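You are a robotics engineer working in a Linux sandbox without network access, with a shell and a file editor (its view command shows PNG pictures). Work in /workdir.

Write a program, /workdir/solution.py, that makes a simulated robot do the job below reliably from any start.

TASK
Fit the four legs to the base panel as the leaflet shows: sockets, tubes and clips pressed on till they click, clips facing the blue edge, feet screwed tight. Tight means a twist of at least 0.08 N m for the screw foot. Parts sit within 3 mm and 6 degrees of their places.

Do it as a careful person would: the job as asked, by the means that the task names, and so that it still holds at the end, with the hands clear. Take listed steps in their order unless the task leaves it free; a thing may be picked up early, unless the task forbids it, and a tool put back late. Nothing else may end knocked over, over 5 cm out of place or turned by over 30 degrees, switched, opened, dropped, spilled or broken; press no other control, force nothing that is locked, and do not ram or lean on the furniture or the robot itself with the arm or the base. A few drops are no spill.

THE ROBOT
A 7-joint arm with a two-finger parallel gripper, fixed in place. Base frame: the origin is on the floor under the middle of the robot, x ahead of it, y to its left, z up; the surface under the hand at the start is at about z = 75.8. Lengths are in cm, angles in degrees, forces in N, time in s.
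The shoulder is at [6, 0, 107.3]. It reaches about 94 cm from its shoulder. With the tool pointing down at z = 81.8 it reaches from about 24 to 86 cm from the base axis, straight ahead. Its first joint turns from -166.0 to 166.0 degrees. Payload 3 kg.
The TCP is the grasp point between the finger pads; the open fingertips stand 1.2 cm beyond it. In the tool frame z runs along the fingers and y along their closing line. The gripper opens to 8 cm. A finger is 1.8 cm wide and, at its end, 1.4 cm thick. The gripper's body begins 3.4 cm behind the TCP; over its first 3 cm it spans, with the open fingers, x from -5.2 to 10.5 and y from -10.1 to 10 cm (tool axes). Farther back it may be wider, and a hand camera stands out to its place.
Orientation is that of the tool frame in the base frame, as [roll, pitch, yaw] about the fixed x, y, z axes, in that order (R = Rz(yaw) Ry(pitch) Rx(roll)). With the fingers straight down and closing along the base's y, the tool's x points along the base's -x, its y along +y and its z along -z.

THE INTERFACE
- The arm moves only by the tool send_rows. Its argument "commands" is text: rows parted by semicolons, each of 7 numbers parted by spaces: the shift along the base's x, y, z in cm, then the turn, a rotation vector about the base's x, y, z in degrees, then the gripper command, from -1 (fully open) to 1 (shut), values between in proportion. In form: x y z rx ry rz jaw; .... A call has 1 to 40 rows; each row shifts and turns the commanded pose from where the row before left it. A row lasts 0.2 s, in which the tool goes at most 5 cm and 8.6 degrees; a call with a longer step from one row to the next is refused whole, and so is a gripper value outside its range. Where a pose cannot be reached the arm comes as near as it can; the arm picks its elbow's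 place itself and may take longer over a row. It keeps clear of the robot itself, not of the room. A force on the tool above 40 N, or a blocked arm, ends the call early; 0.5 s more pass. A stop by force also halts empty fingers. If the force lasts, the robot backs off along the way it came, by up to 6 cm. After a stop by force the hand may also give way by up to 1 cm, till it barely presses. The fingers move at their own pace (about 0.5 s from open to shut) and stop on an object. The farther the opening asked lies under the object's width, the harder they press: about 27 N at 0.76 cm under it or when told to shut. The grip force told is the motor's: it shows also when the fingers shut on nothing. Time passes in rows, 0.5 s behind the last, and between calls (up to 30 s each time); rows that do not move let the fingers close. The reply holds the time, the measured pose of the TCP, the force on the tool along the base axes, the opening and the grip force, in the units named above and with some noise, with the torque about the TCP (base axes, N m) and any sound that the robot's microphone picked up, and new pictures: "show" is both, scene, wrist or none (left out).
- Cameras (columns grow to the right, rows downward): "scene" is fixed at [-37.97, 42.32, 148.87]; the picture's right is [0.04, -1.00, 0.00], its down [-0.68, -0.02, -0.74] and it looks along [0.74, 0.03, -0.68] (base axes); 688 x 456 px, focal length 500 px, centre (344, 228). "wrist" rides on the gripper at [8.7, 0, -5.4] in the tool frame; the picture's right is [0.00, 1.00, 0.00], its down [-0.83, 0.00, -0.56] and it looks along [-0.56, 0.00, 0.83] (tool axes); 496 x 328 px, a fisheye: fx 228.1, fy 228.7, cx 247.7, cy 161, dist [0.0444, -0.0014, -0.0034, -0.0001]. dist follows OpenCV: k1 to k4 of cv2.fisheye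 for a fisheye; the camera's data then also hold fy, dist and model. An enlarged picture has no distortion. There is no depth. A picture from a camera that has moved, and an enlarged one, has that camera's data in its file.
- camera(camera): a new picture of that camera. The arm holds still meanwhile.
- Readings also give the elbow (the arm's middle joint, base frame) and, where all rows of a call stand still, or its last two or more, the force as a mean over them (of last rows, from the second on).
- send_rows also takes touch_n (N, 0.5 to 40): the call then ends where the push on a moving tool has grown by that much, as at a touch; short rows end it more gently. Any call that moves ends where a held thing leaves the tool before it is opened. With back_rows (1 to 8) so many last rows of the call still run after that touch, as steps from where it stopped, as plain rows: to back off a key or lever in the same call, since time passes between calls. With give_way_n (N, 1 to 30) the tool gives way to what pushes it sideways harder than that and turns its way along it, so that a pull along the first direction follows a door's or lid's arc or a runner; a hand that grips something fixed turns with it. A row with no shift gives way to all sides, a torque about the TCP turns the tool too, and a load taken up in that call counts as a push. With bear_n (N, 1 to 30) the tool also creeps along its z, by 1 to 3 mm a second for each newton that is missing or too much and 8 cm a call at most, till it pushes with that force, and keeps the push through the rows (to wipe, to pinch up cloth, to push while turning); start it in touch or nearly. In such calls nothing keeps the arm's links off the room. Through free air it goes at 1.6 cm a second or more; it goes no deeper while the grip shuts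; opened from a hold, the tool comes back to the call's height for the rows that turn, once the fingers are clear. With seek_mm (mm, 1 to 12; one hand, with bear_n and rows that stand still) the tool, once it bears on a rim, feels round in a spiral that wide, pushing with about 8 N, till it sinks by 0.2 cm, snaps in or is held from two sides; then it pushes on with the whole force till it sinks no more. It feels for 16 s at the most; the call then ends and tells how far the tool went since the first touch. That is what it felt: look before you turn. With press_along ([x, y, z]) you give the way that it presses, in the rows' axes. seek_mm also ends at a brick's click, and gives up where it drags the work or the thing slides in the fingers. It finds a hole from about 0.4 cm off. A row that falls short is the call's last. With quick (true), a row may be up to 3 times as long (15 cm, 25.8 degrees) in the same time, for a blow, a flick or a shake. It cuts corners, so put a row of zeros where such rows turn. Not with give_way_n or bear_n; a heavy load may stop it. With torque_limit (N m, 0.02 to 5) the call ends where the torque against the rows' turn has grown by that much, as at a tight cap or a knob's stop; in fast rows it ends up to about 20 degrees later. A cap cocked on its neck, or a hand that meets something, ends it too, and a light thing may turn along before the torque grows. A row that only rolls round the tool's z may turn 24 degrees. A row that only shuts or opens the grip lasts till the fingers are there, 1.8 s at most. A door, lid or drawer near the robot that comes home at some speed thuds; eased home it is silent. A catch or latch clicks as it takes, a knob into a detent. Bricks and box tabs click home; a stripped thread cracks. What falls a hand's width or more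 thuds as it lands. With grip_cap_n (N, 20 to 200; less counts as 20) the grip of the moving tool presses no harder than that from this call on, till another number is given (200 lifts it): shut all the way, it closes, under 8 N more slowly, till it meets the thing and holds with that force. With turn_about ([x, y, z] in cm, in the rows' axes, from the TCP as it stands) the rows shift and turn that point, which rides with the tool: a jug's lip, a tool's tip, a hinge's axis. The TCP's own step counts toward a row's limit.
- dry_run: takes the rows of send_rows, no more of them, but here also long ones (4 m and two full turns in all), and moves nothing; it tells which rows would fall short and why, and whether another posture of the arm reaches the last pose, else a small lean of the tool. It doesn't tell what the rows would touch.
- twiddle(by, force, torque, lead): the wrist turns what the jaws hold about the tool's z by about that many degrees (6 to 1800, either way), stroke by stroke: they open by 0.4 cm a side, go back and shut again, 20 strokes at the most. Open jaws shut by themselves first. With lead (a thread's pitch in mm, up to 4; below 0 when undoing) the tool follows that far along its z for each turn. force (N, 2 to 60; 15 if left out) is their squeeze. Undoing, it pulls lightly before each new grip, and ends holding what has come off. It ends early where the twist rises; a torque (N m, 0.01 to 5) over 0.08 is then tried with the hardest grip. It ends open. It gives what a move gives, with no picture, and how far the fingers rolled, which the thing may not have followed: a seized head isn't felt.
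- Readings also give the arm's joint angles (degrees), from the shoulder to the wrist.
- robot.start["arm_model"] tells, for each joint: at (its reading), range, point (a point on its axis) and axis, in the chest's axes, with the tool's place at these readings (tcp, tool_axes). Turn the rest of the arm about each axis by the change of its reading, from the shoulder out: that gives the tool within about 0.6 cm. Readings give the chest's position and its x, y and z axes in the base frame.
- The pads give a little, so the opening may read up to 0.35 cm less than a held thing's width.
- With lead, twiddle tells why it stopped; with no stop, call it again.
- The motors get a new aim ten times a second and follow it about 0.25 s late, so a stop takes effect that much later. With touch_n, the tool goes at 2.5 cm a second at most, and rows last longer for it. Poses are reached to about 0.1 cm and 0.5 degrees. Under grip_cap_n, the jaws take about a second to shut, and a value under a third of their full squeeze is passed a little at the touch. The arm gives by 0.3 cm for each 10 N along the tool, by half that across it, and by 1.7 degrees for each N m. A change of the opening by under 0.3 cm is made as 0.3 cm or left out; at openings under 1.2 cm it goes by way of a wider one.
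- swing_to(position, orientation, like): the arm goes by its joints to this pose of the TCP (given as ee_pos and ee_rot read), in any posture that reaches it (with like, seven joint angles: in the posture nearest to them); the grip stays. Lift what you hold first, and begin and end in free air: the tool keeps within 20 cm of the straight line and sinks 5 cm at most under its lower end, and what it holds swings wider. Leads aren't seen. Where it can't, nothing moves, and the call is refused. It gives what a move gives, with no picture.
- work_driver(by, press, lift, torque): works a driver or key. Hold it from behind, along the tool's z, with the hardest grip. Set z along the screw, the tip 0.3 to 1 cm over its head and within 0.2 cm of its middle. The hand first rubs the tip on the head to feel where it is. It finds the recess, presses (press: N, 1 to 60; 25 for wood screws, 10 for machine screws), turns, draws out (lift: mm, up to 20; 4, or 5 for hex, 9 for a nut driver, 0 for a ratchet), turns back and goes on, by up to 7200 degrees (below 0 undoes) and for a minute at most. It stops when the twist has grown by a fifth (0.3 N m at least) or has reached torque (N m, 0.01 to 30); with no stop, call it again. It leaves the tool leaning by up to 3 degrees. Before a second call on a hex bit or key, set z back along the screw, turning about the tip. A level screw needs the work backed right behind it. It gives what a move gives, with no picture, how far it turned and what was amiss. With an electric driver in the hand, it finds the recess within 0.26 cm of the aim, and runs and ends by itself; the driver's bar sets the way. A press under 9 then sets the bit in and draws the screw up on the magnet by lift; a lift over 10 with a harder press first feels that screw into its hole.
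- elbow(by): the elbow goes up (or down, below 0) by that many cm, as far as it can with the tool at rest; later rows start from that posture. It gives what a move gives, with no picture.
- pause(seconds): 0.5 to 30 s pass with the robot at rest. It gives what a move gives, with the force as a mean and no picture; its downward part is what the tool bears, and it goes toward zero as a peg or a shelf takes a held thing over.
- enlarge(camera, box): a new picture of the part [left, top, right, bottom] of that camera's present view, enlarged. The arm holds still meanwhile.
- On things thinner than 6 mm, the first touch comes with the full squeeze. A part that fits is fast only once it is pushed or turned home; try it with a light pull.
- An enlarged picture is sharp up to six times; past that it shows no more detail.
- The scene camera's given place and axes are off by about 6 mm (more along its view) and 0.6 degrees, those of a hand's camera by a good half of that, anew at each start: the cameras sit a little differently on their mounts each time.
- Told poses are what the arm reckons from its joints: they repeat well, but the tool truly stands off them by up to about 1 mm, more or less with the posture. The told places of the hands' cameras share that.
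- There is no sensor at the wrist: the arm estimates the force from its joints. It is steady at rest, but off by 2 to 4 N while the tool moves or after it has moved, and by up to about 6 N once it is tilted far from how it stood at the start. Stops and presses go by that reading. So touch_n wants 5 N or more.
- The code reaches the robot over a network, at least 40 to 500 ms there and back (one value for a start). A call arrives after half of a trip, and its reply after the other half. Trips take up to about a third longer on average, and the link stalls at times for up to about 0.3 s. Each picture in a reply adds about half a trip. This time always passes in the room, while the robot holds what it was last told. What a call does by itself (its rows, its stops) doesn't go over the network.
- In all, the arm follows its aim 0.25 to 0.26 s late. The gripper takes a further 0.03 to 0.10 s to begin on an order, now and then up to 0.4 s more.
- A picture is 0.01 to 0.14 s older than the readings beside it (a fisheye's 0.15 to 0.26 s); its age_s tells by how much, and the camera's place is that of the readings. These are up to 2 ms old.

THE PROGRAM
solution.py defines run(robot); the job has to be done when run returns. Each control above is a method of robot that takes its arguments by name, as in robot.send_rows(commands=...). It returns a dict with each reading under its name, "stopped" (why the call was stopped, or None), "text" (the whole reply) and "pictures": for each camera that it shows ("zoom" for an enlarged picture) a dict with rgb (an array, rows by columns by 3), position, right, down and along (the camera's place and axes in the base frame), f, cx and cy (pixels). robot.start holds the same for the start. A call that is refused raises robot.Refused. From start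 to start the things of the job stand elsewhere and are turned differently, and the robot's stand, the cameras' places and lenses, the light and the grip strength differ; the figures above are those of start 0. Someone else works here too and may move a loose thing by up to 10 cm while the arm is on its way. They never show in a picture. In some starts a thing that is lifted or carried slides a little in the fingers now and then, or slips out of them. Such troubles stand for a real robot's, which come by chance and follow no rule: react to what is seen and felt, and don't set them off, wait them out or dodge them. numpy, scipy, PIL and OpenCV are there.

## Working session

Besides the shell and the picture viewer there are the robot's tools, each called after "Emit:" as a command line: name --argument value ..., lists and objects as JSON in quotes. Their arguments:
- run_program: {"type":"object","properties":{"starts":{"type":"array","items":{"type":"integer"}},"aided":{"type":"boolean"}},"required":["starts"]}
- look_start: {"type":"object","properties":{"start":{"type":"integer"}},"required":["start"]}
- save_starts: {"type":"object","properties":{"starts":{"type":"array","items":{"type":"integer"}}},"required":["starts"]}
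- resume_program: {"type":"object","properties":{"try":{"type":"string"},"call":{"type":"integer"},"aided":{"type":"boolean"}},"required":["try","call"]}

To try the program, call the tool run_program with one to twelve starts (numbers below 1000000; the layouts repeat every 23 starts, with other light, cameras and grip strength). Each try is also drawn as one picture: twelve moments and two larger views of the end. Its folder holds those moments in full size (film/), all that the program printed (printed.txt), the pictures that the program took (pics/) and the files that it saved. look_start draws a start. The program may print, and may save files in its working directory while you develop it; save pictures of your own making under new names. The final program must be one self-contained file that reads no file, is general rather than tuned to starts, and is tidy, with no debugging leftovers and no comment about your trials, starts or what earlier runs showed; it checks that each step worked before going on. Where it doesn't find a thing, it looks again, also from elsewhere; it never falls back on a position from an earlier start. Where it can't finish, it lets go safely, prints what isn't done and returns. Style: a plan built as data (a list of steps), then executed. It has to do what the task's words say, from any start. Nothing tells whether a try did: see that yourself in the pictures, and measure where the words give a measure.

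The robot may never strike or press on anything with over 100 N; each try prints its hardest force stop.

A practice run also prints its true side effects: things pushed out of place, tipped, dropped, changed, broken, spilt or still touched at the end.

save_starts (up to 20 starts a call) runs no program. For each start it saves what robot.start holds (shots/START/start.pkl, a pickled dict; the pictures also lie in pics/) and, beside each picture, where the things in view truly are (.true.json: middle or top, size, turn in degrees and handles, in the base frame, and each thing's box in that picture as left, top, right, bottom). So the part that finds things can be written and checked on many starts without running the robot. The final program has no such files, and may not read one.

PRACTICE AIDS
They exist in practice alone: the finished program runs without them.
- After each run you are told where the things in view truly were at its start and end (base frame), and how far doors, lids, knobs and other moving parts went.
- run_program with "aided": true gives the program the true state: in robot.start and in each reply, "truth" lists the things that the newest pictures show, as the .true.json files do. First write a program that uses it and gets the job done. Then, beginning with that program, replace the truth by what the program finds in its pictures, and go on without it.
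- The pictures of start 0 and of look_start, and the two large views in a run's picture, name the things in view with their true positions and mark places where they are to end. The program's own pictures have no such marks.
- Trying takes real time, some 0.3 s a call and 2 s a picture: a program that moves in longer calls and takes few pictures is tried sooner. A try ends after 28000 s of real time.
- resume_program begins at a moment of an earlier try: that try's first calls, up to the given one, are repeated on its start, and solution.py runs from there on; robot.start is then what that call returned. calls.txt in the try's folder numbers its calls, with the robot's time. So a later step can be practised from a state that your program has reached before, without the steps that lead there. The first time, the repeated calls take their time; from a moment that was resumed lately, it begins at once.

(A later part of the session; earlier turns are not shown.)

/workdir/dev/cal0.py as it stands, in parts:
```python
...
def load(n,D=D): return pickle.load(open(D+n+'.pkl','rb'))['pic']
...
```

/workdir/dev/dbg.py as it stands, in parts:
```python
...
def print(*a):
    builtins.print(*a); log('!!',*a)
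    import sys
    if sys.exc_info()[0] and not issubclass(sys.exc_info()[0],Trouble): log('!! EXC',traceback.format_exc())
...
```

```bash
cd /workdir; sed -n 985,1260p runs/026_start52/log.txt | grep "twidd\|confirm\|!!" | cut -c1-300 | sed "s/{'by': 720, 'force': 15, 'torque': 0.15, 'lead': 3.0}//"; echo; ls runs/026_start52 | grep -v "^v0\|^v1"; cat runs/026_start52/printed.txt | tail -5
```

```text
confirm 773 score 0.69 off [0.   0.13 0.21] [ 1.   0.6 -0. ] TRUE-goal [ 0.01 -0.04  0.46] yaw -38.0 tilt 0
    778 twidd 2083.50 [43.71, 15.49, 90.32] [179.7, 0.6, -115.4] F [1.1, 0.1, -2.0] w 6.73 q    fingers rolled: 720.0|strokes: 6
    779 twidd 2133.20 [43.71, 15.46, 90.32] [179.8, 0.9, -116.0] F [1.5, 0.0, -1.0] w 6.82 q    fingers rolled: 720.0|strokes: 6
    780 twidd 2181.70 [43.69, 15.19, 90.39] [-179.7, 1.6, -115.9] F [-0.1, -1.0, -0.6] w 6.76 q    fingers rolled: 720.0|strokes: 6
    781 twidd 2230.70 [43.47, 15.21, 90.27] [-179.7, 1.4, -116.6] F [-0.3, -1.2, -0.6] w 6.69 q    fingers rolled: 720.0|strokes: 6
confirm 784 score 0.71 off [0.01 0.1  0.08] [ 0.5  0.3 -0. ] TRUE-goal [ 0.01 -0.04  0.27] yaw -21.0 tilt 0
!! screw the front right foot tight: the foot did not come down tight
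confirm 795 score 0.74 off [-0.05  0.06  0.11] [0.2 0.1 0. ] TRUE-goal [ 0.01 -0.04  0.27] yaw -21.0 tilt 0
    799 twidd 2302.30 [43.69, 15.53, 90.13] [179.8, -0.1, -85.3] F [0.5, -1.1, -1.9] w 6.78 q    fingers rolled: 720.0|strokes: 6
    800 twidd 2352.60 [43.57, 15.54, 90.06] [179.9, -0.2, -86.3] F [-0.2, -1.1, -1.0] w 6.90 q    fingers rolled: 720.0|strokes: 6
    801 twidd 2402.10 [43.62, 15.57, 89.99] [179.3, -0.4, -86.6] F [1.7, -2.1, 0.1] w 6.90 q    fingers rolled: 720.0|strokes: 6
    802 twidd 2451.80 [43.83, 15.62, 90.12] [178.9, -0.6, -87.0] F [0.7, -2.7, -0.1] w 6.88 q    fingers rolled: 720.0|strokes: 6
confirm 805 score 0.74 off [-0.09  0.05  0.09] [ 0.5 -0.1 -0. ] TRUE-goal [-0.09 -0.04  0.21] yaw -15.0 tilt 0
!! screw the front right foot tight: the foot did not come down tight
confirm 816 score 0.73 off [-0.06 -0.08  0.12] [-0.4 -0.6 -0. ] TRUE-goal [-0.09 -0.04  0.21] yaw -15.0 tilt 0
    821 twidd 2524.90 [43.7, 15.41, 90.16] [179.9, -0.5, 124.7] F [0.1, -2.2, -0.6] w 6.78 q    fingers rolled: 720.0|strokes: 5
    822 twidd 2573.20 [43.69, 15.4, 90.03] [179.2, -0.1, 123.8] F [0.3, -2.5, -0.5] w 6.75 q    fingers rolled: 720.0|strokes: 5
    823 twidd 2621.20 [43.69, 15.34, 90.01] [179.5, 0.4, 123.4] F [0.2, -1.9, -2.4] w 6.88 q    fingers rolled: 720.0|strokes: 5
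    824 twidd 2669.10 [43.62, 15.46, 89.89] [-179.7, 0.5, 123.0] F [1.0, -1.4, -0.6] w 6.88 q    fingers rolled: 720.0|strokes: 5
confirm 827 score 0.72 off [ 0.07 -0.11  0.27] [-0.6 -0.8 -0. ] TRUE-goal [ 0.01 -0.04  0.44] yaw -18.0 tilt 0
!! screw the front right foot tight: the foot did not come down tight
confirm 838 score 0.74 off [-0.08  0.15  0.26] [ 0.6  0.8 -0. ] TRUE-goal [ 0.01 -0.04  0.44] yaw -18.0 tilt 0
    845 twidd 2734.70 [43.67, 15.4, 90.03] [179.6, 0.3, 124.2] F [0.2, -2.1, -0.9] w 6.75 q    fingers rolled: 720.0|strokes: 5
    846 twidd 2782.80 [43.63, 15.46, 89.88] [-179.6, 0.2, 123.9] F [0.3, -2.5, -1.0] w 6.75 q    fingers rolled: 720.0|strokes: 5
    847 twidd 2831.10 [43.7, 15.52, 89.81] [179.7, -0.4, 124.0] F [0.7, -1.9, -0.7] w 6.84 q    fingers rolled: 720.0|strokes: 5
    848 twidd 2878.80 [43.71, 15.43, 89.81] [179.5, 0.2, 123.7] F [1.4, -2.8, -0.1] w 6.82 q    fingers rolled: 720.0|strokes: 5
confirm 851 score 0.72 off [ 0.02 -0.1   0.26] [-0.6 -0.9 -0. ] TRUE-goal [-0.09  0.06  0.44] yaw -20.0 tilt 0
!! screw the front right foot tight: the foot did not come down tight
confirm 862 score 0.66 off [-0.04 -0.16  0.21] [-1.1  0.2 -0. ] TRUE-goal [-0.09  0.06  0.44] yaw -20.0 tilt 0
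    869 twidd 2962.30 [43.68, 15.35, 89.91] [179.3, -0.1, -85.6] F [0.1, -2.7, -1.1] w 6.90 q    fingers rolled: 720.0|strokes: 6
    870 twidd 3012.00 [43.81, 15.52, 89.97] [178.9, -0.3, -86.0] F [1.3, -1.1, -0.4] w 6.88 q    fingers rolled: 720.0|strokes: 6
    871 twidd 3061.50 [43.9, 15.62, 89.94] [178.0, -0.5, -86.2] F [0.6, -1.2, -1.6] w 6.82 q    fingers rolled: 720.0|strokes: 6
    872 twidd 3110.80 [44.02, 15.64, 89.64] [177.7, -0.4, -85.8] F [2.4, -1.1, -0.6] w 6.80 q    fingers rolled: 720.0|strokes: 6
confirm 875 score 0.74 off [0.01 0.01 0.02] [ 0.1 -0.1 -0. ] TRUE-goal [ 0.01 -0.04  0.14] yaw -27.0 tilt 0
!! screw the front right foot tight: the foot did not come down tight
confirm 886 score 0.75 off [-0.02  0.02  0.07] [-0.  -0.2 -0. ] TRUE-goal [ 0.01 -0.04  0.14] yaw -27.0 tilt 0
    893 twidd 3177.30 [43.71, 15.4, 89.81] [179.1, -0.3, 154.9] F [0.4, -1.0, -0.7] w 6.75 q    fingers rolled: 720.0|strokes: 5
    894 twidd 3225.70 [43.68, 15.32, 89.88] [179.0, 0.2, 154.8] F [0.7, -2.5, -0.8] w 6.82 q    fingers rolled: 720.0|strokes: 5
    895 twidd 3274.80 [43.69, 15.17, 89.88] [179.5, 0.3, 154.4] F [1.5, -0.8, -1.5] w 6.75 q    fingers rolled: 720.0|strokes: 5
    896 twidd 3324.10 [43.59, 15.39, 89.82] [-179.9, 0.8, 153.8] F [0.3, -1.3, -1.2] w 6.67 q    fingers rolled: 720.0|strokes: 5
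confirm 899 score 0.74 off [ 0.04 -0.01  0.05] [-0.1 -0.1 -0. ] TRUE-goal [ 0.01 -0.04  0.14] yaw -12.0 tilt 0
!! screw the front right foot tight: the foot did not come down tight
confirm 910 score 0.70 off [0.05 0.04 0.04] [-0.4  0.2  0. ] TRUE-goal [ 0.01 -0.04  0.14] yaw -12.0 tilt 0
    916 twidd 3394.60 [43.8, 15.57, 89.73] [-179.6, 0.1, -144.9] F [0.2, -1.7, -0.9] w 6.80 q    fingers rolled: 720.0|strokes: 6
    917 twidd 3444.30 [43.64, 15.49, 89.6] [-179.3, 0.0, -145.2] F [-0.7, -1.6, -1.6] w 6.90 q    fingers rolled: 720.0|strokes: 6
    918 twidd 3493.00 [43.59, 15.46, 89.57] [-179.0, 0.1, -145.9] F [0.3, -1.0, -1.1] w 6.90 q    fingers rolled: 720.0|strokes: 6
    919 twidd 3541.10 [43.56, 15.61, 89.51] [-178.1, 0.0, -146.4] F [-0.1, -1.5, -0.7] w 6.90 q    fingers rolled: 720.0|strokes: 6
confirm 922 score 0.73 off [0.04 0.01 0.03] [ 0.1  0.3 -0. ] TRUE-goal [ 0.01 -0.04  0.14] yaw -12.0 tilt 0
!! screw the front right foot tight: the foot did not come down tight
confirm 933 score 0.75 off [ 0.05 -0.03  0.07] [-0.1 -0.  -0. ] TRUE-goal [ 0.01 -0.04  0.14] yaw -12.0 tilt 0
    940 twidd 3611.80 [43.75, 15.43, 89.86] [-179.7, 0.7, -175.5] F [0.1, -1.3, -0.5] w 6.69 q    fingers rolled: 720.0|strokes: 5
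    941 twidd 3660.00 [43.67, 15.5, 89.82] [-179.2, 0.8, -175.8] F [0.6, -1.6, -0.6] w 6.69 q    fingers rolled: 720.0|strokes: 5
    942 twidd 3707.40 [43.6, 15.57, 89.84] [-178.8, 0.6, -176.7] F [-0.5, -2.3, -1.6] w 6.69 q    fingers rolled: 720.0|strokes: 5
    943 twidd 3757.60 [43.49, 15.7, 89.9] [-178.1, 0.9, -177.0] F [0.2, -1.3, -1.8] w 6.75 q    fingers rolled: 720.0|strokes: 5
confirm 946 score 0.74 off [ 0.01 -0.03  0.01] [-0.  -0.3 -0. ] TRUE-goal [ 0.01 -0.04  0.1 ] yaw -6.0 tilt 0
!! screw the front right foot tight: the foot did not come down tight
confirm 957 score 0.74 off [-0.01  0.03 -0.01] [-0.   0.4 -0. ] TRUE-goal [ 0.01 -0.04  0.1 ] yaw -6.0 tilt 0
    964 twidd 3830.00 [43.73, 15.42, 89.87] [179.8, 0.0, -115.7] F [-0.1, -0.6, -1.9] w 6.80 q    fingers rolled: 720.0|strokes: 6
    965 twidd 3878.90 [43.71, 15.4, 89.8] [179.4, -0.1, -116.8] F [0.1, -1.1, -2.0] w 6.75 q    fingers rolled: 720.0|strokes: 6
    966 twidd 3929.20 [43.92, 15.46, 89.84] [178.8, 0.2, -117.3] F [-0.4, -2.2, -0.8] w 6.80 q    fingers rolled: 720.0|strokes: 6
    967 twidd 3979.10 [43.8, 15.34, 89.91] [178.4, 0.4, -117.8] F [0.2, -0.7, -1.2] w 6.73 q    fingers rolled: 720.0|strokes: 6
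confirm 970 score 0.74 off [ 0.03  0.04 -0.07] [-0.3  0.2 -0. ] TRUE-goal [0.01 0.06 0.  ] yaw -6.0 tilt 0
!! screw the front right foot tight: the foot did not come down tight
!! Not done: screw the front right foot tight; take the hand away

calls.txt
film
film.png
log.txt
pics
printed.txt
solution.py
screw the front right foot tight: the foot did not come down tight
screw the front right foot tight: the foot did not come down tight
screw the front right foot tight: the foot did not come down tight
screw the front right foot tight: the foot did not come down tight
Not done: screw the front right foot tight; take the hand away
```

```bash
cd /workdir; for r in runs/021_start* runs/026_start4[67] runs/026_start53 runs/026_start52; do echo $r; grep -h "twidd" $r/log.txt | head -10 | sed "s/{'by': 720, 'force': 15, 'torque': 0.15, 'lead': 3.0}//" | awk '{ $3=""; print }' | cut -c1-260; done | head -80
```

```text
runs/021_start25
441 twidd  [37.56, 51.81, 90.06] [179.2, -0.1, 164.6] F [-1.1, -0.4, 0.5] w 6.64 q fingers rolled: 720.0|strokes: 5
442 twidd  [37.62, 51.66, 89.81] [179.5, 0.3, -137.0] F [-1.7, 0.2, -0.2] w 6.72 q fingers rolled: 347.0|strokes: 4|stopped: the twist at the wrist rose to the torque asked for
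479 twidd  [58.84, 30.42, 90.09] [179.2, -0.1, 133.4] F [-0.9, 0.1, -1.2] w 6.68 q fingers rolled: 720.0|strokes: 5
480 twidd  [58.72, 30.41, 89.78] [179.3, 0.3, 170.8] F [-1.1, -0.4, 0.9] w 6.68 q fingers rolled: 372.0|strokes: 4|stopped: the twist at the wrist rose to the torque asked for
517 twidd  [26.01, 40.19, 90.09] [179.2, 0.2, -174.9] F [-1.2, -3.3, -0.1] w 6.66 q fingers rolled: 720.0|strokes: 5
518 twidd  [26.03, 40.05, 89.8] [179.4, 0.4, -120.7] F [0.4, 1.3, 0.7] w 6.66 q fingers rolled: 352.0|strokes: 4|stopped: the twist at the wrist rose to the torque asked for
557 twidd  [47.21, 18.94, 90.05] [-179.7, 0.4, 164.3] F [-1.6, -0.3, 0.7] w 6.72 q fingers rolled: 720.0|strokes: 5
558 twidd  [47.15, 18.95, 89.7] [-179.5, -0.1, -143.7] F [-1.7, 0.0, 0.2] w 6.80 q fingers rolled: 336.0|strokes: 4|stopped: the twist at the wrist rose to the torque asked for
runs/021_start26
477 twidd  [63.1, 20.02, 90.18] [179.1, -0.2, 129.8] F [0.4, -2.3, 0.6] w 6.79 q fingers rolled: 720.0|strokes: 5
478 twidd  [63.13, 19.84, 89.82] [179.4, 0.8, -173.2] F [2.1, -3.2, -1.7] w 6.70 q fingers rolled: 346.0|strokes: 4|stopped: the twist at the wrist rose to the torque asked for
514 twidd  [63.13, -10.09, 90.17] [179.4, -0.2, 99.7] F [1.9, -2.6, -0.4] w 6.73 q fingers rolled: 720.0|strokes: 5
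515 twidd  [63.12, -10.14, 89.96] [179.5, 0.5, 150.4] F [-0.1, -4.0, -0.5] w 6.81 q fingers rolled: 358.0|strokes: 4|stopped: the twist at the wrist rose to the torque asked for
548 twidd  [46.85, 20.04, 90.12] [-179.8, -0.6, 159.6] F [1.2, -1.3, -0.1] w 6.79 q fingers rolled: 720.0|strokes: 5
549 twidd  [46.93, 20.03, 89.72] [179.5, -0.6, -144.3] F [1.7, -3.1, 0.6] w 6.76 q fingers rolled: 336.0|strokes: 4|stopped: the twist at the wrist rose to the torque asked for
584 twidd  [46.79, -10.06, 89.98] [-179.9, 0.6, 159.4] F [2.4, -1.6, 0.1] w 6.67 q fingers rolled: 720.0|strokes: 6
585 twidd  [46.78, -10.03, 89.7] [-179.3, 0.2, -144.9] F [1.9, -1.8, -0.5] w 6.73 q fingers rolled: 350.0|strokes: 5|stopped: the twist at the wrist rose to the torque asked for
runs/021_start29
471 twidd  [34.08, 48.27, 90.14] [179.3, -0.4, -175.3] F [1.3, -1.0, -0.8] w 6.64 q fingers rolled: 720.0|strokes: 5
472 twidd  [34.14, 48.19, 89.89] [179.5, 0.7, -121.6] F [1.4, 0.0, 0.5] w 6.64 q fingers rolled: 352.0|strokes: 4|stopped: the twist at the wrist rose to the torque asked for
505 twidd  [55.29, 27.06, 90.15] [-179.8, -0.8, 144.3] F [2.2, -0.8, 0.2] w 6.80 q fingers rolled: 720.0|strokes: 5
506 twidd  [55.37, 27.01, 89.79] [179.1, -0.2, -161.3] F [1.5, -0.2, 0.1] w 6.80 q fingers rolled: 352.0|strokes: 4|stopped: the twist at the wrist rose to the torque asked for
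545 twidd  [22.47, 36.62, 90.12] [179.1, -0.4, -94.8] F [0.9, -0.7, 0.9] w 6.70 q fingers rolled: 720.0|strokes: 6
546 twidd  [22.6, 36.63, 89.82] [179.4, 0.7, -41.8] F [1.0, -0.1, 0.6] w 6.78 q fingers rolled: 359.0|strokes: 5|stopped: the twist at the wrist rose to the torque asked for
582 twidd  [43.68, 15.42, 90.11] [178.9, 0.2, -155.1] F [1.4, -0.4, 0.3] w 6.70 q fingers rolled: 720.0|strokes: 6
583 twidd  [43.78, 15.29, 89.77] [178.8, 1.0, -98.7] F [1.6, -1.0, -0.0] w 6.80 q fingers rolled: 335.0|strokes: 5|stopped: the twist at the wrist rose to the torque asked for
runs/021_start31
464 twidd  [34.09, 62.32, 90.21] [179.9, 0.1, 135.2] F [-0.1, -3.9, -0.4] w 6.71 q fingers rolled: 720.0|strokes: 5
465 twidd  [34.13, 62.31, 89.99] [-179.9, 0.1, -166.3] F [1.6, -2.6, 0.0] w 6.79 q fingers rolled: 322.0|strokes: 4|stopped: the twist at the wrist rose to the torque asked for
502 twidd  [55.28, 41.1, 90.19] [-179.9, 0.1, 104.6] F [-0.4, -2.7, -0.4] w 6.67 q fingers rolled: 720.0|strokes: 5
503 twidd  [55.35, 41.13, 89.96] [179.5, -0.1, 163.4] F [0.1, -1.7, 1.3] w 6.69 q fingers rolled: 322.0|strokes: 4|stopped: the twist at the wrist rose to the torque asked for
538 twidd  [22.49, 50.82, 90.08] [179.7, 0.0, -45.5] F [0.2, -2.9, -0.1] w 6.66 q fingers rolled: 720.0|strokes: 6
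539 twidd  [22.43, 50.82, 89.81] [179.4, 0.4, -46.5] F [-0.3, -2.8, 2.0] w 6.73 q fingers rolled: 345.0|strokes: 5|stopped: the twist at the wrist rose to the torque asked for
581 twidd  [43.68, 29.63, 90.04] [-179.9, 0.3, -75.3] F [0.2, -1.9, 0.0] w 6.76 q fingers rolled: 720.0|strokes: 6
582 twidd  [43.74, 29.55, 89.72] [-179.5, 0.4, -76.7] F [-0.6, -4.4, 1.3] w 6.75 q fingers rolled: 344.0|strokes: 5|stopped: the twist at the wrist rose to the torque asked for
runs/021_start32
runs/021_start33
648 twidd  [37.67, 51.69, 90.09] [-179.7, -0.6, 154.5] F [-0.0, -0.2, -0.7] w 6.67 q fingers rolled: 720.0|strokes: 5
649 twidd  [37.7, 51.68, 89.82] [178.9, -0.6, -153.3] F [0.7, 0.4, 0.2] w 6.67 q fingers rolled: 337.0|strokes: 4|stopped: the twist at the wrist rose to the torque asked for
683 twidd  [58.83, 30.52, 90.05] [-179.9, 0.2, 124.0] F [0.1, 0.3, -0.5] w 6.71 q fingers rolled: 720.0|strokes: 5
684 twidd  [58.76, 30.5, 89.77] [-179.7, -0.2, 177.4] F [-0.9, 1.1, -1.1] w 6.79 q fingers rolled: 336.0|strokes: 4|stopped: the twist at the wrist rose to the torque asked for
721 twidd  [25.97, 40.19, 89.96] [-179.5, 0.4, 174.6] F [0.8, -1.3, 1.2] w 6.71 q fingers rolled: 720.0|strokes: 5
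722 twidd  [25.95, 40.19, 89.7] [-179.8, 0.2, -130.0] F [-1.1, 0.6, 1.3] w 6.75 q fingers rolled: 332.0|strokes: 4|stopped: the twist at the wrist rose to the torque asked for
757 twidd  [47.22, 18.83, 90.02] [179.6, -0.2, 135.1] F [0.8, -0.8, -0.4] w 6.63 q fingers rolled: 720.0|strokes: 5
758 twidd  [47.3, 18.91, 89.66] [-179.8, 0.5, -166.6] F [-0.4, 0.6, -0.3] w 6.63 q fingers rolled: 342.0|strokes: 4|stopped: the twist at the wrist rose to the torque asked for
runs/021_start42
454 twidd  [58.25, 10.01, 89.99] [179.5, 0.6, -160.6] F [-0.2, 1.1, -1.9] w 6.66 q fingers rolled: 720.0|strokes: 6
455 twidd  [58.16, 9.87, 89.73] [-179.4, 0.8, -103.5] F [-0.7, 2.4, 0.4] w 6.69 q fingers rolled: 345.0|strokes: 5|stopped: the twist at the wrist rose to the torque asked for
491 twidd  [58.2, -20.01, 90.13] [-179.8, -0.9, 159.7] F [-0.7, 1.4, 0.9] w 6.72 q fingers rolled: 720.0|strokes: 6
492 twidd  [58.28, -20.04, 89.88] [179.4, -1.5, -146.2] F [-1.1, 3.7, 0.6] w 6.72 q fingers rolled: 350.0|strokes: 5|stopped: the twist at the wrist rose to the torque asked for
527 twidd  [41.75, 10.0, 90.13] [-178.9, 0.5, -171.4] F [-0.3, 0.7, -0.3] w 6.66 q fingers rolled: 720.0|strokes: 6
528 twidd  [41.78, 10.08, 89.78] [-179.3, -0.6, -119.2] F [-1.2, 2.2, 0.5] w 6.66 q fingers rolled: 335.0|strokes: 5|stopped: the twist at the wrist rose to the torque asked for
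569 twidd  [41.83, -19.99, 90.13] [180.0, 0.0, 149.4] F [-1.4, 1.6, 0.6] w 6.66 q fingers rolled: 720.0|strokes: 6
570 twidd  [41.92, -20.0, 89.89] [179.5, -0.1, -153.7] F [-0.6, 2.2, 2.7] w 6.69 q fingers rolled: 335.0|strokes: 5|stopped: the twist at the wrist rose to the torque asked for
runs/026_start46
706 twidd  [44.78, 51.62, 90.16] [-179.6, 0.2, 134.7] F [-0.4, -0.8, -1.3] w 6.79 q fingers rolled: 720.0|strokes: 5
707 twidd  [44.76, 51.69, 89.9] [-179.7, -0.6, -165.1] F [-0.3, -0.4, -0.8] w 6.71 q fingers rolled: 342.0|strokes: 4|stopped: the twist at the wrist rose to the torque asked for
741 twidd  [65.9, 30.52, 90.17] [179.9, 0.0, 104.5] F [-0.1, 0.5, -0.2] w 6.67 q fingers rolled: 720.0|strokes: 5
742 twidd  [65.86, 30.5, 89.83] [179.8, -0.3, 160.1] F [-0.3, 1.2, -0.7] w 6.71 q fingers rolled: 332.0|strokes: 4|stopped: the twist at the wrist rose to the torque asked for
801 twidd  [33.14, 40.07, 90.09] [179.8, 0.0, 164.7] F [-1.2, 0.2, -1.2] w 6.67 q fingers rolled: 720.0|strokes: 5
802 twidd  [33.12, 40.1, 89.77] [179.4, -0.2, -146.2] F [-0.7, 0.8, -0.4] w 6.67 q fingers rolled: 343.0|strokes: 4|stopped: the twist at the wrist rose to the torque asked for
904 twidd  [54.26, 18.97, 90.2] [179.3, 0.3, 115.0] F [-0.7, 0.4, -1.4] w 6.67 q fingers rolled: 720.0|strokes: 5
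905 twidd  [54.2, 18.93, 89.9] [-178.5, 0.2, -90.0] F [-1.3, 0.7, -0.7] w 6.71 q fingers rolled: 374.0|strokes: 5|stopped: the twist at the wrist rose to the torque asked for
runs/026_start47
635 twidd  [58.16, 14.99, 90.1] [-179.0, 0.5, -110.6] F [1.1, 0.9, -1.0] w 6.64 q fingers rolled: 720.0|strokes: 6
636 twidd  [58.11, 14.96, 89.82] [-179.1, 0.6, -111.0] F [3.1, 0.1, 0.5] w 6.68 q fingers rolled: 344.0|strokes: 5|stopped: the twist at the wrist rose to the torque asked for
670 twidd  [58.19, -15.01, 90.11] [-179.7, -0.6, -150.0] F [2.5, -0.0, -0.9] w 6.67 q fingers rolled: 720.0|strokes: 6
671 twidd  [58.18, -14.97, 89.8] [-179.7, -0.9, -155.3] F [1.0, -0.4, -1.2] w 6.70 q fingers rolled: 334.0|strokes: 5|stopped: the twist at the wrist rose to the torque asked for
705 twidd  [41.78, 15.03, 89.98] [179.2, -0.3, -150.8] F [1.6, 0.5, -0.4] w 6.65 q fingers rolled: 720.0|strokes: 6
706 twidd  [41.88, 15.0, 89.69] [179.7, 0.5, -92.0] F [2.1, 0.0, -0.6] w 6.74 q fingers rolled: 345.0|strokes: 5|stopped: the twist at the wrist rose to the torque asked for
787 twidd  [41.81, -15.04, 90.01] [179.9, 0.0, -169.8] F [1.0, 1.1, -1.9] w 6.69 q fingers rolled: 720.0|strokes: 6
788 twidd  [41.81, -15.06, 89.7] [179.7, -0.3, -110.8] F [0.2, 0.8, -0.9] w 6.77 q fingers rolled: 339.0|strokes: 5|stopped: the twist at the wrist rose to the torque asked for
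runs/026_start53
682 twidd  [58.15, 34.89, 90.19] [179.3, -0.1, 120.2] F [0.6, 0.8, 1.5] w 6.66 q fingers rolled: 720.0|strokes: 5
683 twidd  [58.15, 34.86, 89.99] [179.6, 0.3, 170.3] F [-0.3, 1.6, 0.3] w 6.68 q fingers rolled: 363.0|strokes: 4|stopped: the twist at the wrist rose to the torque asked for
719 twidd  [58.14, 4.9, 90.06] [179.9, 0.1, -110.5] F [-0.1, 0.8, 2.3] w 6.64 q fingers rolled: 720.0|strokes: 6
720 twidd  [58.19, 4.94, 89.76] [-179.5, 0.1, -116.9] F [0.3, -1.2, 0.9] w 6.71 q fingers rolled: 354.0|strokes: 5|stopped: the twist at the wrist rose to the torque asked for
757 twidd  [41.78, 35.02, 90.12] [179.7, -0.2, -70.5] F [0.8, 0.8, 0.2] w 6.82 q fingers rolled: 720.0|strokes: 6
758 twidd  [41.8, 35.07, 89.85] [178.6, -0.1, -71.4] F [-0.6, 0.6, 0.6] w 6.80 q fingers rolled: 344.0|strokes: 5|stopped: the twist at the wrist rose to the torque asked for
```

```bash
cd /workdir; cat > /tmp/a.py <<'E'
import pickle,glob,numpy as np
for n in (660,670,673,677,680,684,693,700,704,716,738,762,784,805,827,851,875,899,970):
    try: v=pickle.load(open('runs/026_start52/v%04d.pkl'%n,'rb'))
    except Exception as e: continue
    print(n,' | '.join('%s %s y%s t%s'%(x['name'],x['centre'],x['yaw'],x['tilt']) for x in v['truth'] if np.linalg.norm(np.array(x['centre'][:2])-[43.7,15.4])<3))
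E
python /tmp/a.py; sed -n 850,868p runs/026_start52/log.txt | cut -c1-250; grep -l "pop" runs/*/log.txt; grep -h "pop" runs/*/log.txt | cut -c1-200
```

```text
677 leg socket [43.7, 15.4, 76.7] y45.0 t0 | leg tube [43.7, 15.4, 82.1] y-15.0 t0 | kickboard clip [43.3, 15.0, 79.9] y-45.0 t0 | screw foot [43.7, 15.4, 88.6] y48.0 t0
680 leg socket [43.7, 15.4, 76.7] y45.0 t0 | leg tube [43.7, 15.4, 82.1] y-15.0 t0 | kickboard clip [43.3, 15.0, 79.9] y-45.0 t0 | screw foot [43.7, 15.4, 88.6] y48.0 t0
684 leg socket [43.7, 15.4, 76.7] y45.0 t0 | leg tube [43.7, 15.4, 82.1] y-15.0 t0 | kickboard clip [43.3, 15.0, 79.9] y-45.0 t0 | screw foot [43.7, 15.4, 88.6] y48.0 t0
693 leg socket [43.7, 15.4, 76.7] y45.0 t1 | leg tube [43.7, 15.4, 85.0] y-85.0 t0 | kickboard clip [43.3, 15.0, 79.9] y-45.0 t0 | screw foot [43.7, 15.4, 91.5] y-22.0 t0
700 leg socket [43.7, 15.4, 76.7] y45.0 t1 | leg tube [43.6, 15.4, 82.2] y-85.0 t1 | kickboard clip [43.3, 15.0, 79.9] y-45.0 t0 | screw foot [43.6, 15.4, 88.7] y-22.0 t1
704 leg socket [43.7, 15.4, 76.7] y45.0 t1 | leg tube [43.6, 15.4, 82.2] y-85.0 t1 | kickboard clip [43.3, 15.0, 79.9] y-45.0 t0 | screw foot [43.6, 15.4, 88.7] y-22.0 t1
716 leg socket [43.7, 15.4, 76.7] y45.0 t0 | leg tube [43.7, 15.4, 82.2] y-54.0 t0 | kickboard clip [43.3, 15.0, 79.9] y-45.0 t0 | screw foot [43.6, 15.4, 88.7] y-26.0 t0
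738 leg socket [43.7, 15.4, 76.7] y45.0 t0 | leg tube [43.6, 15.4, 82.2] y149.0 t0 | kickboard clip [43.3, 15.0, 79.9] y-45.0 t0 | screw foot [43.6, 15.4, 88.5] y-33.0 t0
762 leg socket [43.7, 15.4, 76.7] y45.0 t0 | leg tube [43.7, 15.4, 82.2] y162.0 t0 | kickboard clip [43.3, 15.0, 79.9] y-45.0 t0 | screw foot [43.7, 15.4, 88.5] y-38.0 t0
784 leg socket [43.7, 15.4, 76.7] y45.0 t0 | leg tube [43.7, 15.4, 82.2] y159.0 t0 | kickboard clip [43.3, 15.0, 79.9] y-45.0 t0 | screw foot [43.7, 15.4, 88.2] y-21.0 t0
805 leg socket [43.7, 15.4, 76.7] y45.0 t0 | leg tube [43.6, 15.4, 82.2] y-136.0 t0 | kickboard clip [43.3, 15.0, 79.9] y-45.0 t0 | screw foot [43.6, 15.4, 88.1] y-15.0 t0
827 leg socket [43.7, 15.4, 76.7] y45.0 t0 | leg tube [43.7, 15.4, 82.2] y-132.0 t0 | kickboard clip [43.3, 15.0, 79.9] y-45.0 t0 | screw foot [43.7, 15.4, 88.1] y-18.0 t0
851 leg socket [43.7, 15.4, 76.7] y45.0 t0 | leg tube [43.7, 15.5, 82.2] y-134.0 t0 | kickboard clip [43.3, 15.0, 79.9] y-45.0 t0 | screw foot [43.6, 15.5, 88.1] y-20.0 t0
875 leg socket [43.7, 15.4, 76.6] y45.0 t0 | leg tube [43.7, 15.4, 82.2] y-129.0 t0 | kickboard clip [43.3, 15.0, 79.9] y-45.0 t0 | screw foot [43.7, 15.4, 87.8] y-27.0 t0
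899 leg socket [43.7, 15.4, 76.6] y45.0 t0 | leg tube [43.7, 15.5, 82.2] y-95.0 t0 | kickboard clip [43.3, 15.0, 79.9] y-45.0 t0 | screw foot [43.7, 15.4, 87.8] y-12.0 t0
970 leg socket [43.7, 15.4, 76.6] y45.0 t0 | leg tube [43.7, 15.4, 82.2] y-86.0 t0 | kickboard clip [43.3, 15.0, 79.9] y-45.0 t0 | screw foot [43.7, 15.5, 87.8] y-6.0 t0
see_again 659 [-0.03  0.02 -0.01] score 0.71 TRUE-est [0.04 0.03 0.04] yaw -164.0 tilt 0
    660 send_ 1313.80 [13.56, 32.44, 84.47] [179.9, -15.3, -9.2] F [0.1, 0.4, -1.4] w 7.39 q    
    661 send_ 1317.40 [15.19, 32.13, 78.61] [179.9, -15.7, -8.9] F [0.1, 0.2, -0.1] w 7.39 q   {'touch_n': 9} 
    662 send_ 1318.60 [15.08, 32.24, 78.72] [179.9, -15.7, -8.9] F [0.1, 0.3, -0.1] w 7.39 q    
    663 send_ 1319.90 [15.18, 32.12, 78.61] [179.9, -15.7, -8.9] F [0.2, -0.2, -0.4] w 7.39 q    
    664 send_ 1321.40 [15.18, 32.13, 78.62] [179.9, -15.7, -8.9] F [0.2, 0.0, -0.2] w 5.34 q    
    665 send_ 1323.20 [15.2, 32.1, 82.15] [179.9, -15.7, -8.9] F [-1.1, 0.0, -1.1] w 5.32 q    
took w 5.32
route 1.60 5
    666 swing 1325.70 [15.33, 32.01, 83.73] [-179.7, -14.6, -9.6] F [-1.3, -0.1, -2.2] w 5.32 q [68, -3, 5, 166, -45, 20, -55] dq 0.4  
    667 swing 1327.10 [15.14, 32.1, 93.2] [179.9, -16.1, -8.6] F [0.1, -0.1, -2.4] w 5.32 q [73, -24, 7, 167, -22, 38, -75] dq 1.1  
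    668 swing 1328.30 [25.03, 28.69, 93.5] [179.7, -12.1, -50.2] F [-0.6, 0.7, -0.9] w 5.32 q [57, -20, 4, 161, -15, 44, -58] dq 0.9  
    669 swing 1329.60 [33.36, 22.36, 93.67] [177.1, -10.6, -90.8] F [0.0, -0.1, -0.6] w 5.32 q [41, -16, 0, 157, -8, 49, -42] dq 0.8  
    670 swing 1331.30 [43.74, 15.4, 93.53] [-179.9, -15.0, -155.0] F [0.5, 0.9, -0.2] w 5.30 q [28, -4, -5, 143, -1, 56, -2] dq 5.4  
DROP foot [43.74 15.4  91.41] uv -8 -15
    671 send_ 1332.40 [43.72, 15.42, 93.53] [-179.9, -15.0, -154.9] F [0.6, 0.9, 0.2] w 7.81 q    
    672 send_ 1333.60 [43.72, 15.42, 93.53] [-179.9, -15.0, -154.9] F [0.6, 0.9, 0.3] w 7.81 q    
    673 send_ 1334.80 [43.71, 15.41, 93.57] [-179.9, -15.0, -154.9] F [0.3, 0.7, -0.1] w 0.00 q    
!! put in the front right foot: practice drop
runs/013_start11/log.txt
runs/022_start39/log.txt
runs/026_start52/log.txt
    302 swing 458.50 [48.67, 11.72, 90.61] [-150.8, -32.8, 99.7] F [2.2, -0.8, 0.4] w 3.03 dq 0.8  heard: pop
    827 swing 1335.30 [61.84, 2.67, 94.63] [180.0, -0.2, -60.3] F [-0.9, 3.0, -1.1] w 5.25 q [-1, 11, 4, 124, -1, 45, -116] dq 3.0  heard: pop, thud
    689 send_ 1357.40 [43.72, 15.43, 94.4] [179.8, -0.6, -154.9] F [1.2, 0.0, -2.5] w 5.28 q    heard: pop
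```

```bash
cd /workdir; grep -n -B22 -A14 "heard: pop" runs/022_start39/log.txt | cut -c1-220; cat src/35_find.py
```

```text
1014-    812 picture [ 48.  -44.3  76.6] 5.50
1015-see_again 812 [0.09 0.01 0.01] score 0.78 TRUE-est [-0.08  0.04 -0.  ] yaw -126.0 tilt 0
1016-    813 send_ 1313.40 [48.19, -44.24, 84.72] [179.7, -0.5, -178.3] F [-1.4, 2.7, -0.9] w 7.31 q    
1017-    814 send_ 1316.90 [48.04, -44.28, 78.79] [-180.0, -0.9, -178.9] F [-1.9, 2.4, -0.8] w 7.31 q   {'touch_n': 9} 
1018-    815 send_ 1318.10 [48.11, -44.19, 78.7] [-179.9, -0.2, -178.4] F [-1.9, 2.6, -1.3] w 7.31 q    
1019-    816 send_ 1319.50 [48.11, -44.19, 78.7] [-179.9, -0.2, -178.4] F [-1.9, 2.6, -1.2] w 5.25 q    
1020-took w 5.25
1021-    817 send_ 1321.30 [48.12, -44.22, 82.24] [-179.9, -0.2, -178.4] F [-1.4, 1.9, -2.1] w 5.25 q    
1022-    818 swing 1324.20 [59.69, -25.82, 99.14] [180.0, -0.3, -114.2] F [-0.4, 2.4, -0.2] w 5.25 q [-26, 13, 0, 114, 0, 53, -91] dq 0.4  
1023-    819 swing 1325.90 [63.2, -5.28, 93.86] [-179.9, -0.5, -50.2] F [-1.5, -4.3, 1.8] w 5.25 q [-6, 14, 1, 121, -1, 44, -134] dq 1.1  
1024-    820 send_ 1327.10 [63.29, -5.09, 93.87] [179.9, 0.1, -49.9] F [-2.7, -4.6, 5.6] w 5.25 q    
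1025-    821 send_ 1328.30 [63.27, -5.07, 93.87] [-179.9, 0.1, -49.9] F [-1.3, -3.9, 8.0] w 5.25 q    
1026-    822 send_ 1329.50 [63.26, -5.05, 93.87] [-179.8, 0.2, -49.8] F [-1.4, -3.3, 10.5] w 5.25 q    
1027-    823 picture [63.3 -5.  90.5] 5.50
1028-see_load 823 score 0.44 tcp moved [ 0.02  0.03 -0.16] [-0.3 -0.   0. ] TRUE-est [ 0.06 -0.02 -0.11] yaw 2.0 tilt 1
1029-aim offset [0. 0.]
1030-    824 send_ 1331.30 [63.32, -5.1, 93.83] [-179.0, -0.4, -50.0] F [-3.0, -3.2, 27.8] w 5.25 q    
1031-    825 send_ 1332.50 [62.77, -5.11, 93.85] [179.9, 0.0, -50.3] F [-1.5, 0.1, -1.4] w 5.25 q    
1032-!! put in the rear right foot: the hand ran into something
1033-recover
1034-    826 send_ 1333.80 [62.85, -5.14, 95.9] [179.9, 0.0, -50.4] F [-1.4, -0.1, -1.7] w 5.25 q    
1035-set_down [59.01  9.93 78.46] 120
1036:    827 swing 1335.30 [61.84, 2.67, 94.63] [180.0, -0.2, -60.3] F [-0.9, 3.0, -1.1] w 5.25 q [-1, 11, 4, 124, -1, 45, -116] dq 3.0  heard: pop, thud
1037-    828 swing 1336.50 [59.05, 9.88, 83.9] [-179.7, -0.1, -69.8] F [-0.4, 1.6, -0.7] w 5.25 q [10, 21, 0, 130, 0, 29, -99] dq 0.4  
1038-    829 send_ 1338.40 [59.04, 10.01, 83.97] [-179.8, 0.1, -70.3] F [-0.1, 1.7, -1.0] w 5.25 q    
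1039-    830 picture [59. 10. 82.] 6.50
1040-see_load 830 score 0.69 tcp moved [ 0.02  0.03 -0.01] [ 0.2 -0.1  0. ] TRUE-est [ 0.01  0.04 -0.11] yaw -18.0 tilt 1
1041-    831 send_ 1340.30 [59.35, 10.01, 82.29] [-178.2, -0.2, -70.5] F [-2.2, 0.6, 14.9] w 5.25 q    
1042-    832 send_ 1341.50 [58.96, 10.06, 82.38] [-179.8, -0.2, -70.5] F [-0.9, 1.3, 0.4] w 5.25 q    
1043-!! put in the rear right foot: the hand ran into something
1044-recover
1045-    833 send_ 1342.90 [58.9, 10.08, 84.24] [-179.9, -0.2, -70.4] F [-1.1, 2.5, -1.9] w 5.25 q    
1046-set_down [59.01  9.93 78.46] 120
1047-    834 swing 1346.40 [59.04, 9.87, 83.89] [-179.9, -0.1, -179.6] F [-0.6, 2.8, -1.9] w 5.25 q [10, 21, 0, 129, 0, 30, 10] dq 0.2  
1048-    835 send_ 1347.60 [59.04, 9.85, 83.96] [-179.9, -0.1, 179.9] F [-0.5, 2.6, -2.1] w 5.25 q    
1049-    836 picture [59.   9.9 82. ] 6.50
1050-see_load 836 score 0.61 tcp moved [ 0.02 -0.    0.03] [ 0.1 -1.1  0. ] TRUE-est [-0.11 -0.01 -0.07] yaw -128.0 tilt 1
# ---------------------------------------------------------------- finding things

COUNTS = {SOCKET: 4, TUBE: 4, CLIP: 2, FOOT: 4, BLOCK: 2}
TILE = 4.4
CONVINCING, CERTAIN = 0.42, 0.65

# The ranges of lightness and warmth, against the table's, that go with each shade.
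SHADES = {"black": ((-9, -0.45), (-9, 0.25)), "grey": ((-9, -0.4), (-9, 0.25)),
          "white": ((-0.45, 9), (-9, 0.25)), "wood": ((-9, 9), (0.25, 9))}

# The ways in which a thing can rest: a tilt, the headings to try with it, and how unusual it is.
RESTS = {
    SOCKET: [(turn(Y, 0), range(0, 90, 10), 0), (turn(Y, 180), range(0, 90, 10), 0.12),
             (turn(Y, 107), range(0, 360, 15), 0.1)],
    TUBE: [(turn(Y, 0), [0], 0.03), (turn(Y, 90), range(0, 180, 4), 0)],
    CLIP: [(turn(Y, 0), range(0, 360, 9), 0), (turn(Y, -90), range(0, 180, 10), 0.12),
           (turn(Y, 90), range(0, 180, 10), 0.12), (turn(Y, 5.5) @ turn(X, 90), range(0, 360, 12), 0.12)],
    FOOT: [(turn(Y, 0), [0], 0), (turn(Y, 180), [0], 0.05), (turn(Y, 67.5), range(0, 360, 10), 0)],
    BLOCK: [(turn(Y, 0), range(0, 180, 2), 0)]}


@lru_cache(maxsize=None)
def rests(shape):
    """For each way of resting, its poses with the middle over the origin and the base at z = 0."""
    ways = []
    for tilt, headings, oddness in RESTS[shape]:
        offset = -apply(tilt, shape.middle)
        offset[2] = -apply(tilt, shape.skin)[:, 2].min()
        ways.append((np.array([turn(Z, degrees) @ moved(tilt, offset) for degrees in headings]), oddness))
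    return ways


@lru_cache(maxsize=None)
def sketch(shape, direction):
    """A thinned outline as seen from afar: points, tangents, whether signed, and weights."""
    points, tangents, contour = outline(shape, shape.middle + 38 * unit(direction))
    weights = np.where(contour, 1.0, 0.0 if shape.shade == "black" else 0.7)
    kept = np.nonzero(weights)[0]
    kept = kept[::len(kept) // 60 + 1]
    return points[kept], tangents[kept], contour[kept] & (shape.shade == "black"), weights[kept]


def scan(shape, poses, views, radius, step=0.2):
    """Slides poses over their level; gives the thing whose outline lies best on the views' edges."""
    ticks = np.arange(-radius, radius + step / 2, step)
    shifts = np.stack(np.meshgrid(ticks, ticks, [0.0]), -1).reshape(-1, 3)
    middle = apply(poses[0], shape.middle)
    totals, counts = np.zeros((len(poses), len(shifts)), np.float32), np.full(len(poses), 25.0)
    for view in views:
        maps = view.edge_maps
        offsets = np.round(view.project(middle + shifts) - view.project(middle)).astype(np.int32)
        offsets = offsets[:, 0] + offsets[:, 1] * maps.shape[2]
        directions = np.round(7 * unit(apply(inverse(poses), [view.eye])[:, 0] - shape.middle))
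        for index, placed in enumerate(poses):
            points, tangents, signed, weights = sketch(shape, tuple(directions[index]))
            points, tangents = apply(placed, points), tangents @ placed[:3, :3].T
            pixels, seen = view.project(points), view.shows(points)
            along = view.project(points + 0.05 * tangents) - pixels
            bins = np.round(np.arctan2(along[:, 0], -along[:, 1]) * 8 / np.pi).astype(int) % 16
            cells = np.ravel_multi_index((np.where(signed, bins, 16 + bins % 8)[seen],
                                          *np.round(pixels[seen, ::-1]).astype(int).T), maps.shape)
            totals[index] += weights[seen].astype(np.float32) @ maps.take(cells[:, None] + offsets, mode="clip")
            counts[index] += weights[seen].sum()
    scores = totals / counts[:, None] / 255
    index, spot = np.unravel_index(scores.argmax(), scores.shape)
    return Thing(shape, moved(poses[index], shifts[spot]), float(scores[index, spot]))


def has_its_colour(thing, views, others=()):
    samples = []
    for view in views:
        points = apply(thing.pose, thing.shape.skin)
        points = points[view.shows(points) & ~hidden(points, view.eye, [thing, *others])]
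        ring = thing.middle + rim(np.linalg.norm(thing.shape.bounds.half) + 0.5, 0)[:, :3]
        ring = ring[view.shows(ring)]
        if len(points) > 20 and len(ring) > 10:
            inside, around = (sample(view.log_rgb, view.project(group)[None])[0] for group in (points, ring))
            reflected = 0.35 * max(np.median(warmth(around)) - view.neutral, 0)
            samples.append([np.median(inside[:, 0]) - np.percentile(around[:, 0], 70),
                            np.median(warmth(inside)) - view.neutral - reflected])
    return bool(samples) and all(
        low < value < high for value, (low, high) in zip(np.median(samples, axis=0), SHADES[thing.shape.shade]))


def best_views(views, point, count=3):
    """The views that show the surroundings of a point best."""
    patch = point + [[0, 0, 0], [3, 3, 0], [3, -3, 0], [-3, 3, 0], [-3, -3, 0]]
    worth = [view.shows(patch).sum() - angle_between(view.eye - point, Z) / 60 for view in views]
    return [views[index] for index in np.argsort(worth)[::-1][:count] if worth[index] > 1.3]


def could_show(shape, views, point):
    """A quick test of whether a thing's colour and some edges are to be seen around a point."""
    patch = point + 0.25 * np.stack(np.meshgrid(range(-13, 14), range(-13, 14), [0]), -1)[:, :, 0]
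    pixels = views[0].project(patch)
    colour = sample(views[0].log_rgb, pixels)
    tone = warmth(colour) - views[0].neutral
    if shape.shade == "wood":
        return np.mean(tone > 0.25) > 0.25
    edges = views[0].strength(np.linalg.norm(sample(views[0].gradient, pixels), axis=-1)) > 0.5
    dark = colour[..., 0] < np.percentile(views[0].log_rgb[::8, ::8, 0], 70) - 0.5
    return edges.sum() > 15 and ((tone < 0.3) & ~dark if shape.shade == "white" else (tone < 0.42) & dark).sum() > 25


def distinct(things, apart):
    """The best of the things that lie at about the same place."""
    kept = []
    for thing in sorted(things, key=lambda thing: -thing.score):
        if all(np.linalg.norm(thing.middle - other.middle) > apart for other in kept):
            kept.append(thing)
    return kept


class Bench:
    """What is known to stand on the table."""

    def __init__(self, panel):
        self.panel = Thing(PANEL, panel, fitted=True)
        self.things = [self.panel, Thing(WALLS, panel, fitted=True)]

    def all_of(self, shape):
        return [thing for thing in self.things if thing.shape is shape]

    def besides(self, thing):
        return [other for other in self.things if other is not thing]

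    def missing(self, shape):
        return COUNTS[shape] - len(self.all_of(shape))

    def levels(self, shape, point, margin):
        """The heights at which a part may rest near a point: table, panel, block or a block's hole."""
        low = np.append(point[:2], TABLE_Z + 0.9)
        levels = [TABLE_Z] if self.panel.distance(low) > -0.85 else []
        if self.panel.distance(low) < margin:
            levels.append(PANEL_Z)
        if any(block.distance(low) < margin for block in self.all_of(BLOCK)) and shape is not BLOCK:
            levels.append(TABLE_Z + BLOCK_HEIGHT)
            if shape in (TUBE, FOOT):
                levels.append(TABLE_Z + BLOCK_HEIGHT - STEM_LENGTH)
        return levels

    def tiles(self):
        grid = Grid(self.panel.pose, (TABLE_X[0] + 1, TABLE_X[1]), (TABLE_Y[0] + 1, TABLE_Y[1]), TILE)
        points = grid.points(TABLE_Z).reshape(-1, 3)
        free = np.hypot(points[:, 0], points[:, 1]) < 102
        for leaflet in self.all_of(LEAFLET):
            free &= leaflet.distance(points) > 0.5
        return points[free]

    def find_leaflet(self, views):
        guesses = []
        for u, v in itertools.product(np.arange(18, 46, 4), np.arange(-32, 33, 4)):
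            base = self.panel.pose @ shift(u, v, TABLE_Z - PANEL_Z)
            poses = np.array([base @ turn(Z, degrees) for degrees in np.arange(-24, 24.1, 1.0)])
            guesses.append(scan(LEAFLET, poses, best_views(views, apply(base, (3, -13, 6)), 2), 2.0))
        fits = [fit(guess, views, freedom=(1.5, 1.5, 0.1, 0.3, 0.3, 5)) for guess in distinct(guesses, 1)[:6]]
        best = max(fits, key=lambda thing: thing.score)
        if best.score > CONVINCING:
            self.things.append(best)

    def refine(self, thing, views):
        """The thing fitted as lying on a level, or freely if that suits the views much better."""
        others = self.besides(thing)
        base = thing.base
        level = min(self.levels(thing.shape, thing.middle, 0.5), key=lambda z: abs(z - base))
        flat = fit(replace(thing, pose=moved(thing.pose, (level - base) * Z)), views, others)
        free = fit(thing, views, others, (1.5, 1.5, 0.5, 8, 8, 30))
        plausible = len(views) > 1 and -0.3 < free.base - TABLE_Z and abs(free.base - base) < 1.0
        return free if plausible and free.score > flat.score + 0.1 else flat

    def has_room_for(self, thing):
        u, v, _ = apply(inverse(self.panel.pose), thing.middle)
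        if not (TABLE_X[0] < u < TABLE_X[1] and TABLE_Y[0] + 1 < v < TABLE_Y[1] - 1):
            return False
        points = apply(thing.pose, thing.shape.skin)
        return all(np.mean(other.distance(points) < -0.15) < 0.04 and other.distance(thing.middle) > -0.15
                   and (other.shape in (PANEL, WALLS, LEAFLET, BLOCK) or thing.shape is BLOCK
                        or np.linalg.norm(other.middle - thing.middle) > 2.2)
                   for other in self.besides(thing) if not (thing.stands_tall and other.shape is BLOCK))

    def search(self, views, shapes):
        """Adds the missing things of these shapes that the views show."""
        tiles = [(point, best_views(views, point + 2.5 * Z)) for point in self.tiles()]
        found = []
        for shape in shapes:
            if self.missing(shape) <= 0:
                continue
            likely = [(point, seen) for point, seen in tiles if seen and could_show(shape, seen, point + 2.5 * Z)]
            for poses, oddness in rests(shape):
                guesses = [scan(shape, moved(poses, np.append(point[:2], level)), seen, TILE / 2)
                           for point, seen in likely for level in self.levels(shape, point, TILE / 2)]
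                guesses = [guess for guess in guesses if guess.score > 0.28 and self.has_room_for(guess) and any(
                    abs(level - guess.base) < 0.1 for level in self.levels(shape, guess.middle, 0.5))]
                for guess in distinct(guesses, 2)[:self.missing(shape) + 4]:
                    seen = best_views(views, guess.middle, 4)
                    thing = self.refine(guess, seen)
                    if thing.score - oddness > (CONVINCING if has_its_colour(thing, seen, self.things) else CERTAIN):
                        found.append((thing.score - oddness, thing))
        for _, thing in sorted(found, key=lambda entry: -entry[0]):
            if self.missing(thing.shape) > 0 and self.has_room_for(thing):
                self.things.append(thing)

    def seat_of(self, shape, leg):
        return Thing(shape, self.panel.pose @ pose(LEG_PLACES[leg] + SEATS[shape].home * Z))

    def is_on_leg(self, part):
        return np.linalg.norm((apply(self.panel.pose, LEG_PLACES) - part.middle)[:, :2], axis=1).min() < 1.5

    def search_seats(self, views):
        """Adds the missing parts that have dropped into a seat."""
        for shape, leg in itertools.product(SEATS, range(len(LEG_PLACES))):
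            seat = self.seat_of(shape, leg)
            seen = best_views(views, seat.middle, 4)
            if seen and self.missing(shape) > 0 and all(
                    np.linalg.norm(other.middle - seat.middle) > 2.2 for other in self.all_of(shape)):
                loose = moved(seat.pose, (SEATS[shape].entered - 0.5) * Z)
                poses = np.array([loose @ turn(Z, degrees) for degrees in RESTS[shape][0][1]])
                thing = fit(scan(shape, poses, seen, 0.6), seen, self.things, (0.5, 0.5, 0.4, 6, 6, 10))
                if thing.score > CONVINCING and has_its_colour(thing, seen, self.things):
                    self.things.append(thing)

    def take_stock(self, views):
        """Brings the loose things up to date and looks for what is missing."""
        for thing in [thing for thing in self.things if thing.shape in COUNTS and not thing.fitted]:
            seen = [view for view in best_views(views, thing.middle, 4)
                    if Trace(thing, view, self.besides(thing), 0.1).share > 0.6]
            if seen:
                again = self.refine(thing, seen)
                if again.score > max(CONVINCING, 0.7 * min(thing.score, 0.8)):
                    thing.pose = again.pose
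                else:
                    self.things.remove(thing)
        if not self.all_of(LEAFLET):
            self.find_leaflet(views)
        self.search(views, [BLOCK])
        self.search(views, SEATS)
        self.search_seats(views)

    def pushes(self, part):
        """Shifts along its level that give a part room, the shortest first."""
        others, skin = self.besides(part), apply(part.pose, part.shape.skin)
        low, high = skin[skin[:, 2] > part.base + 0.5], skin[skin[:, 2] > part.base + 1.6]
        least = min(gap_to(others, low), 0.4) - 0.25
        for length, way in itertools.product((3, 5, 8, 12), range(0, 360, 12)):
            step = length * heading(way)
            u, v, _ = apply(inverse(self.panel.pose), part.middle + step)
            levels = np.array(self.levels(part.shape, part.middle + step, -0.5))
            if (TABLE_X[0] + 6 < u and abs(v) < TABLE_Y[1] - 6 and any(abs(levels - part.base) < 0.4)
                    and gap_to(others, high + step) > 1.4
                    and gap_to(others, low + np.linspace(0, step, length + 1)[:, None]) > least):
                yield step
```

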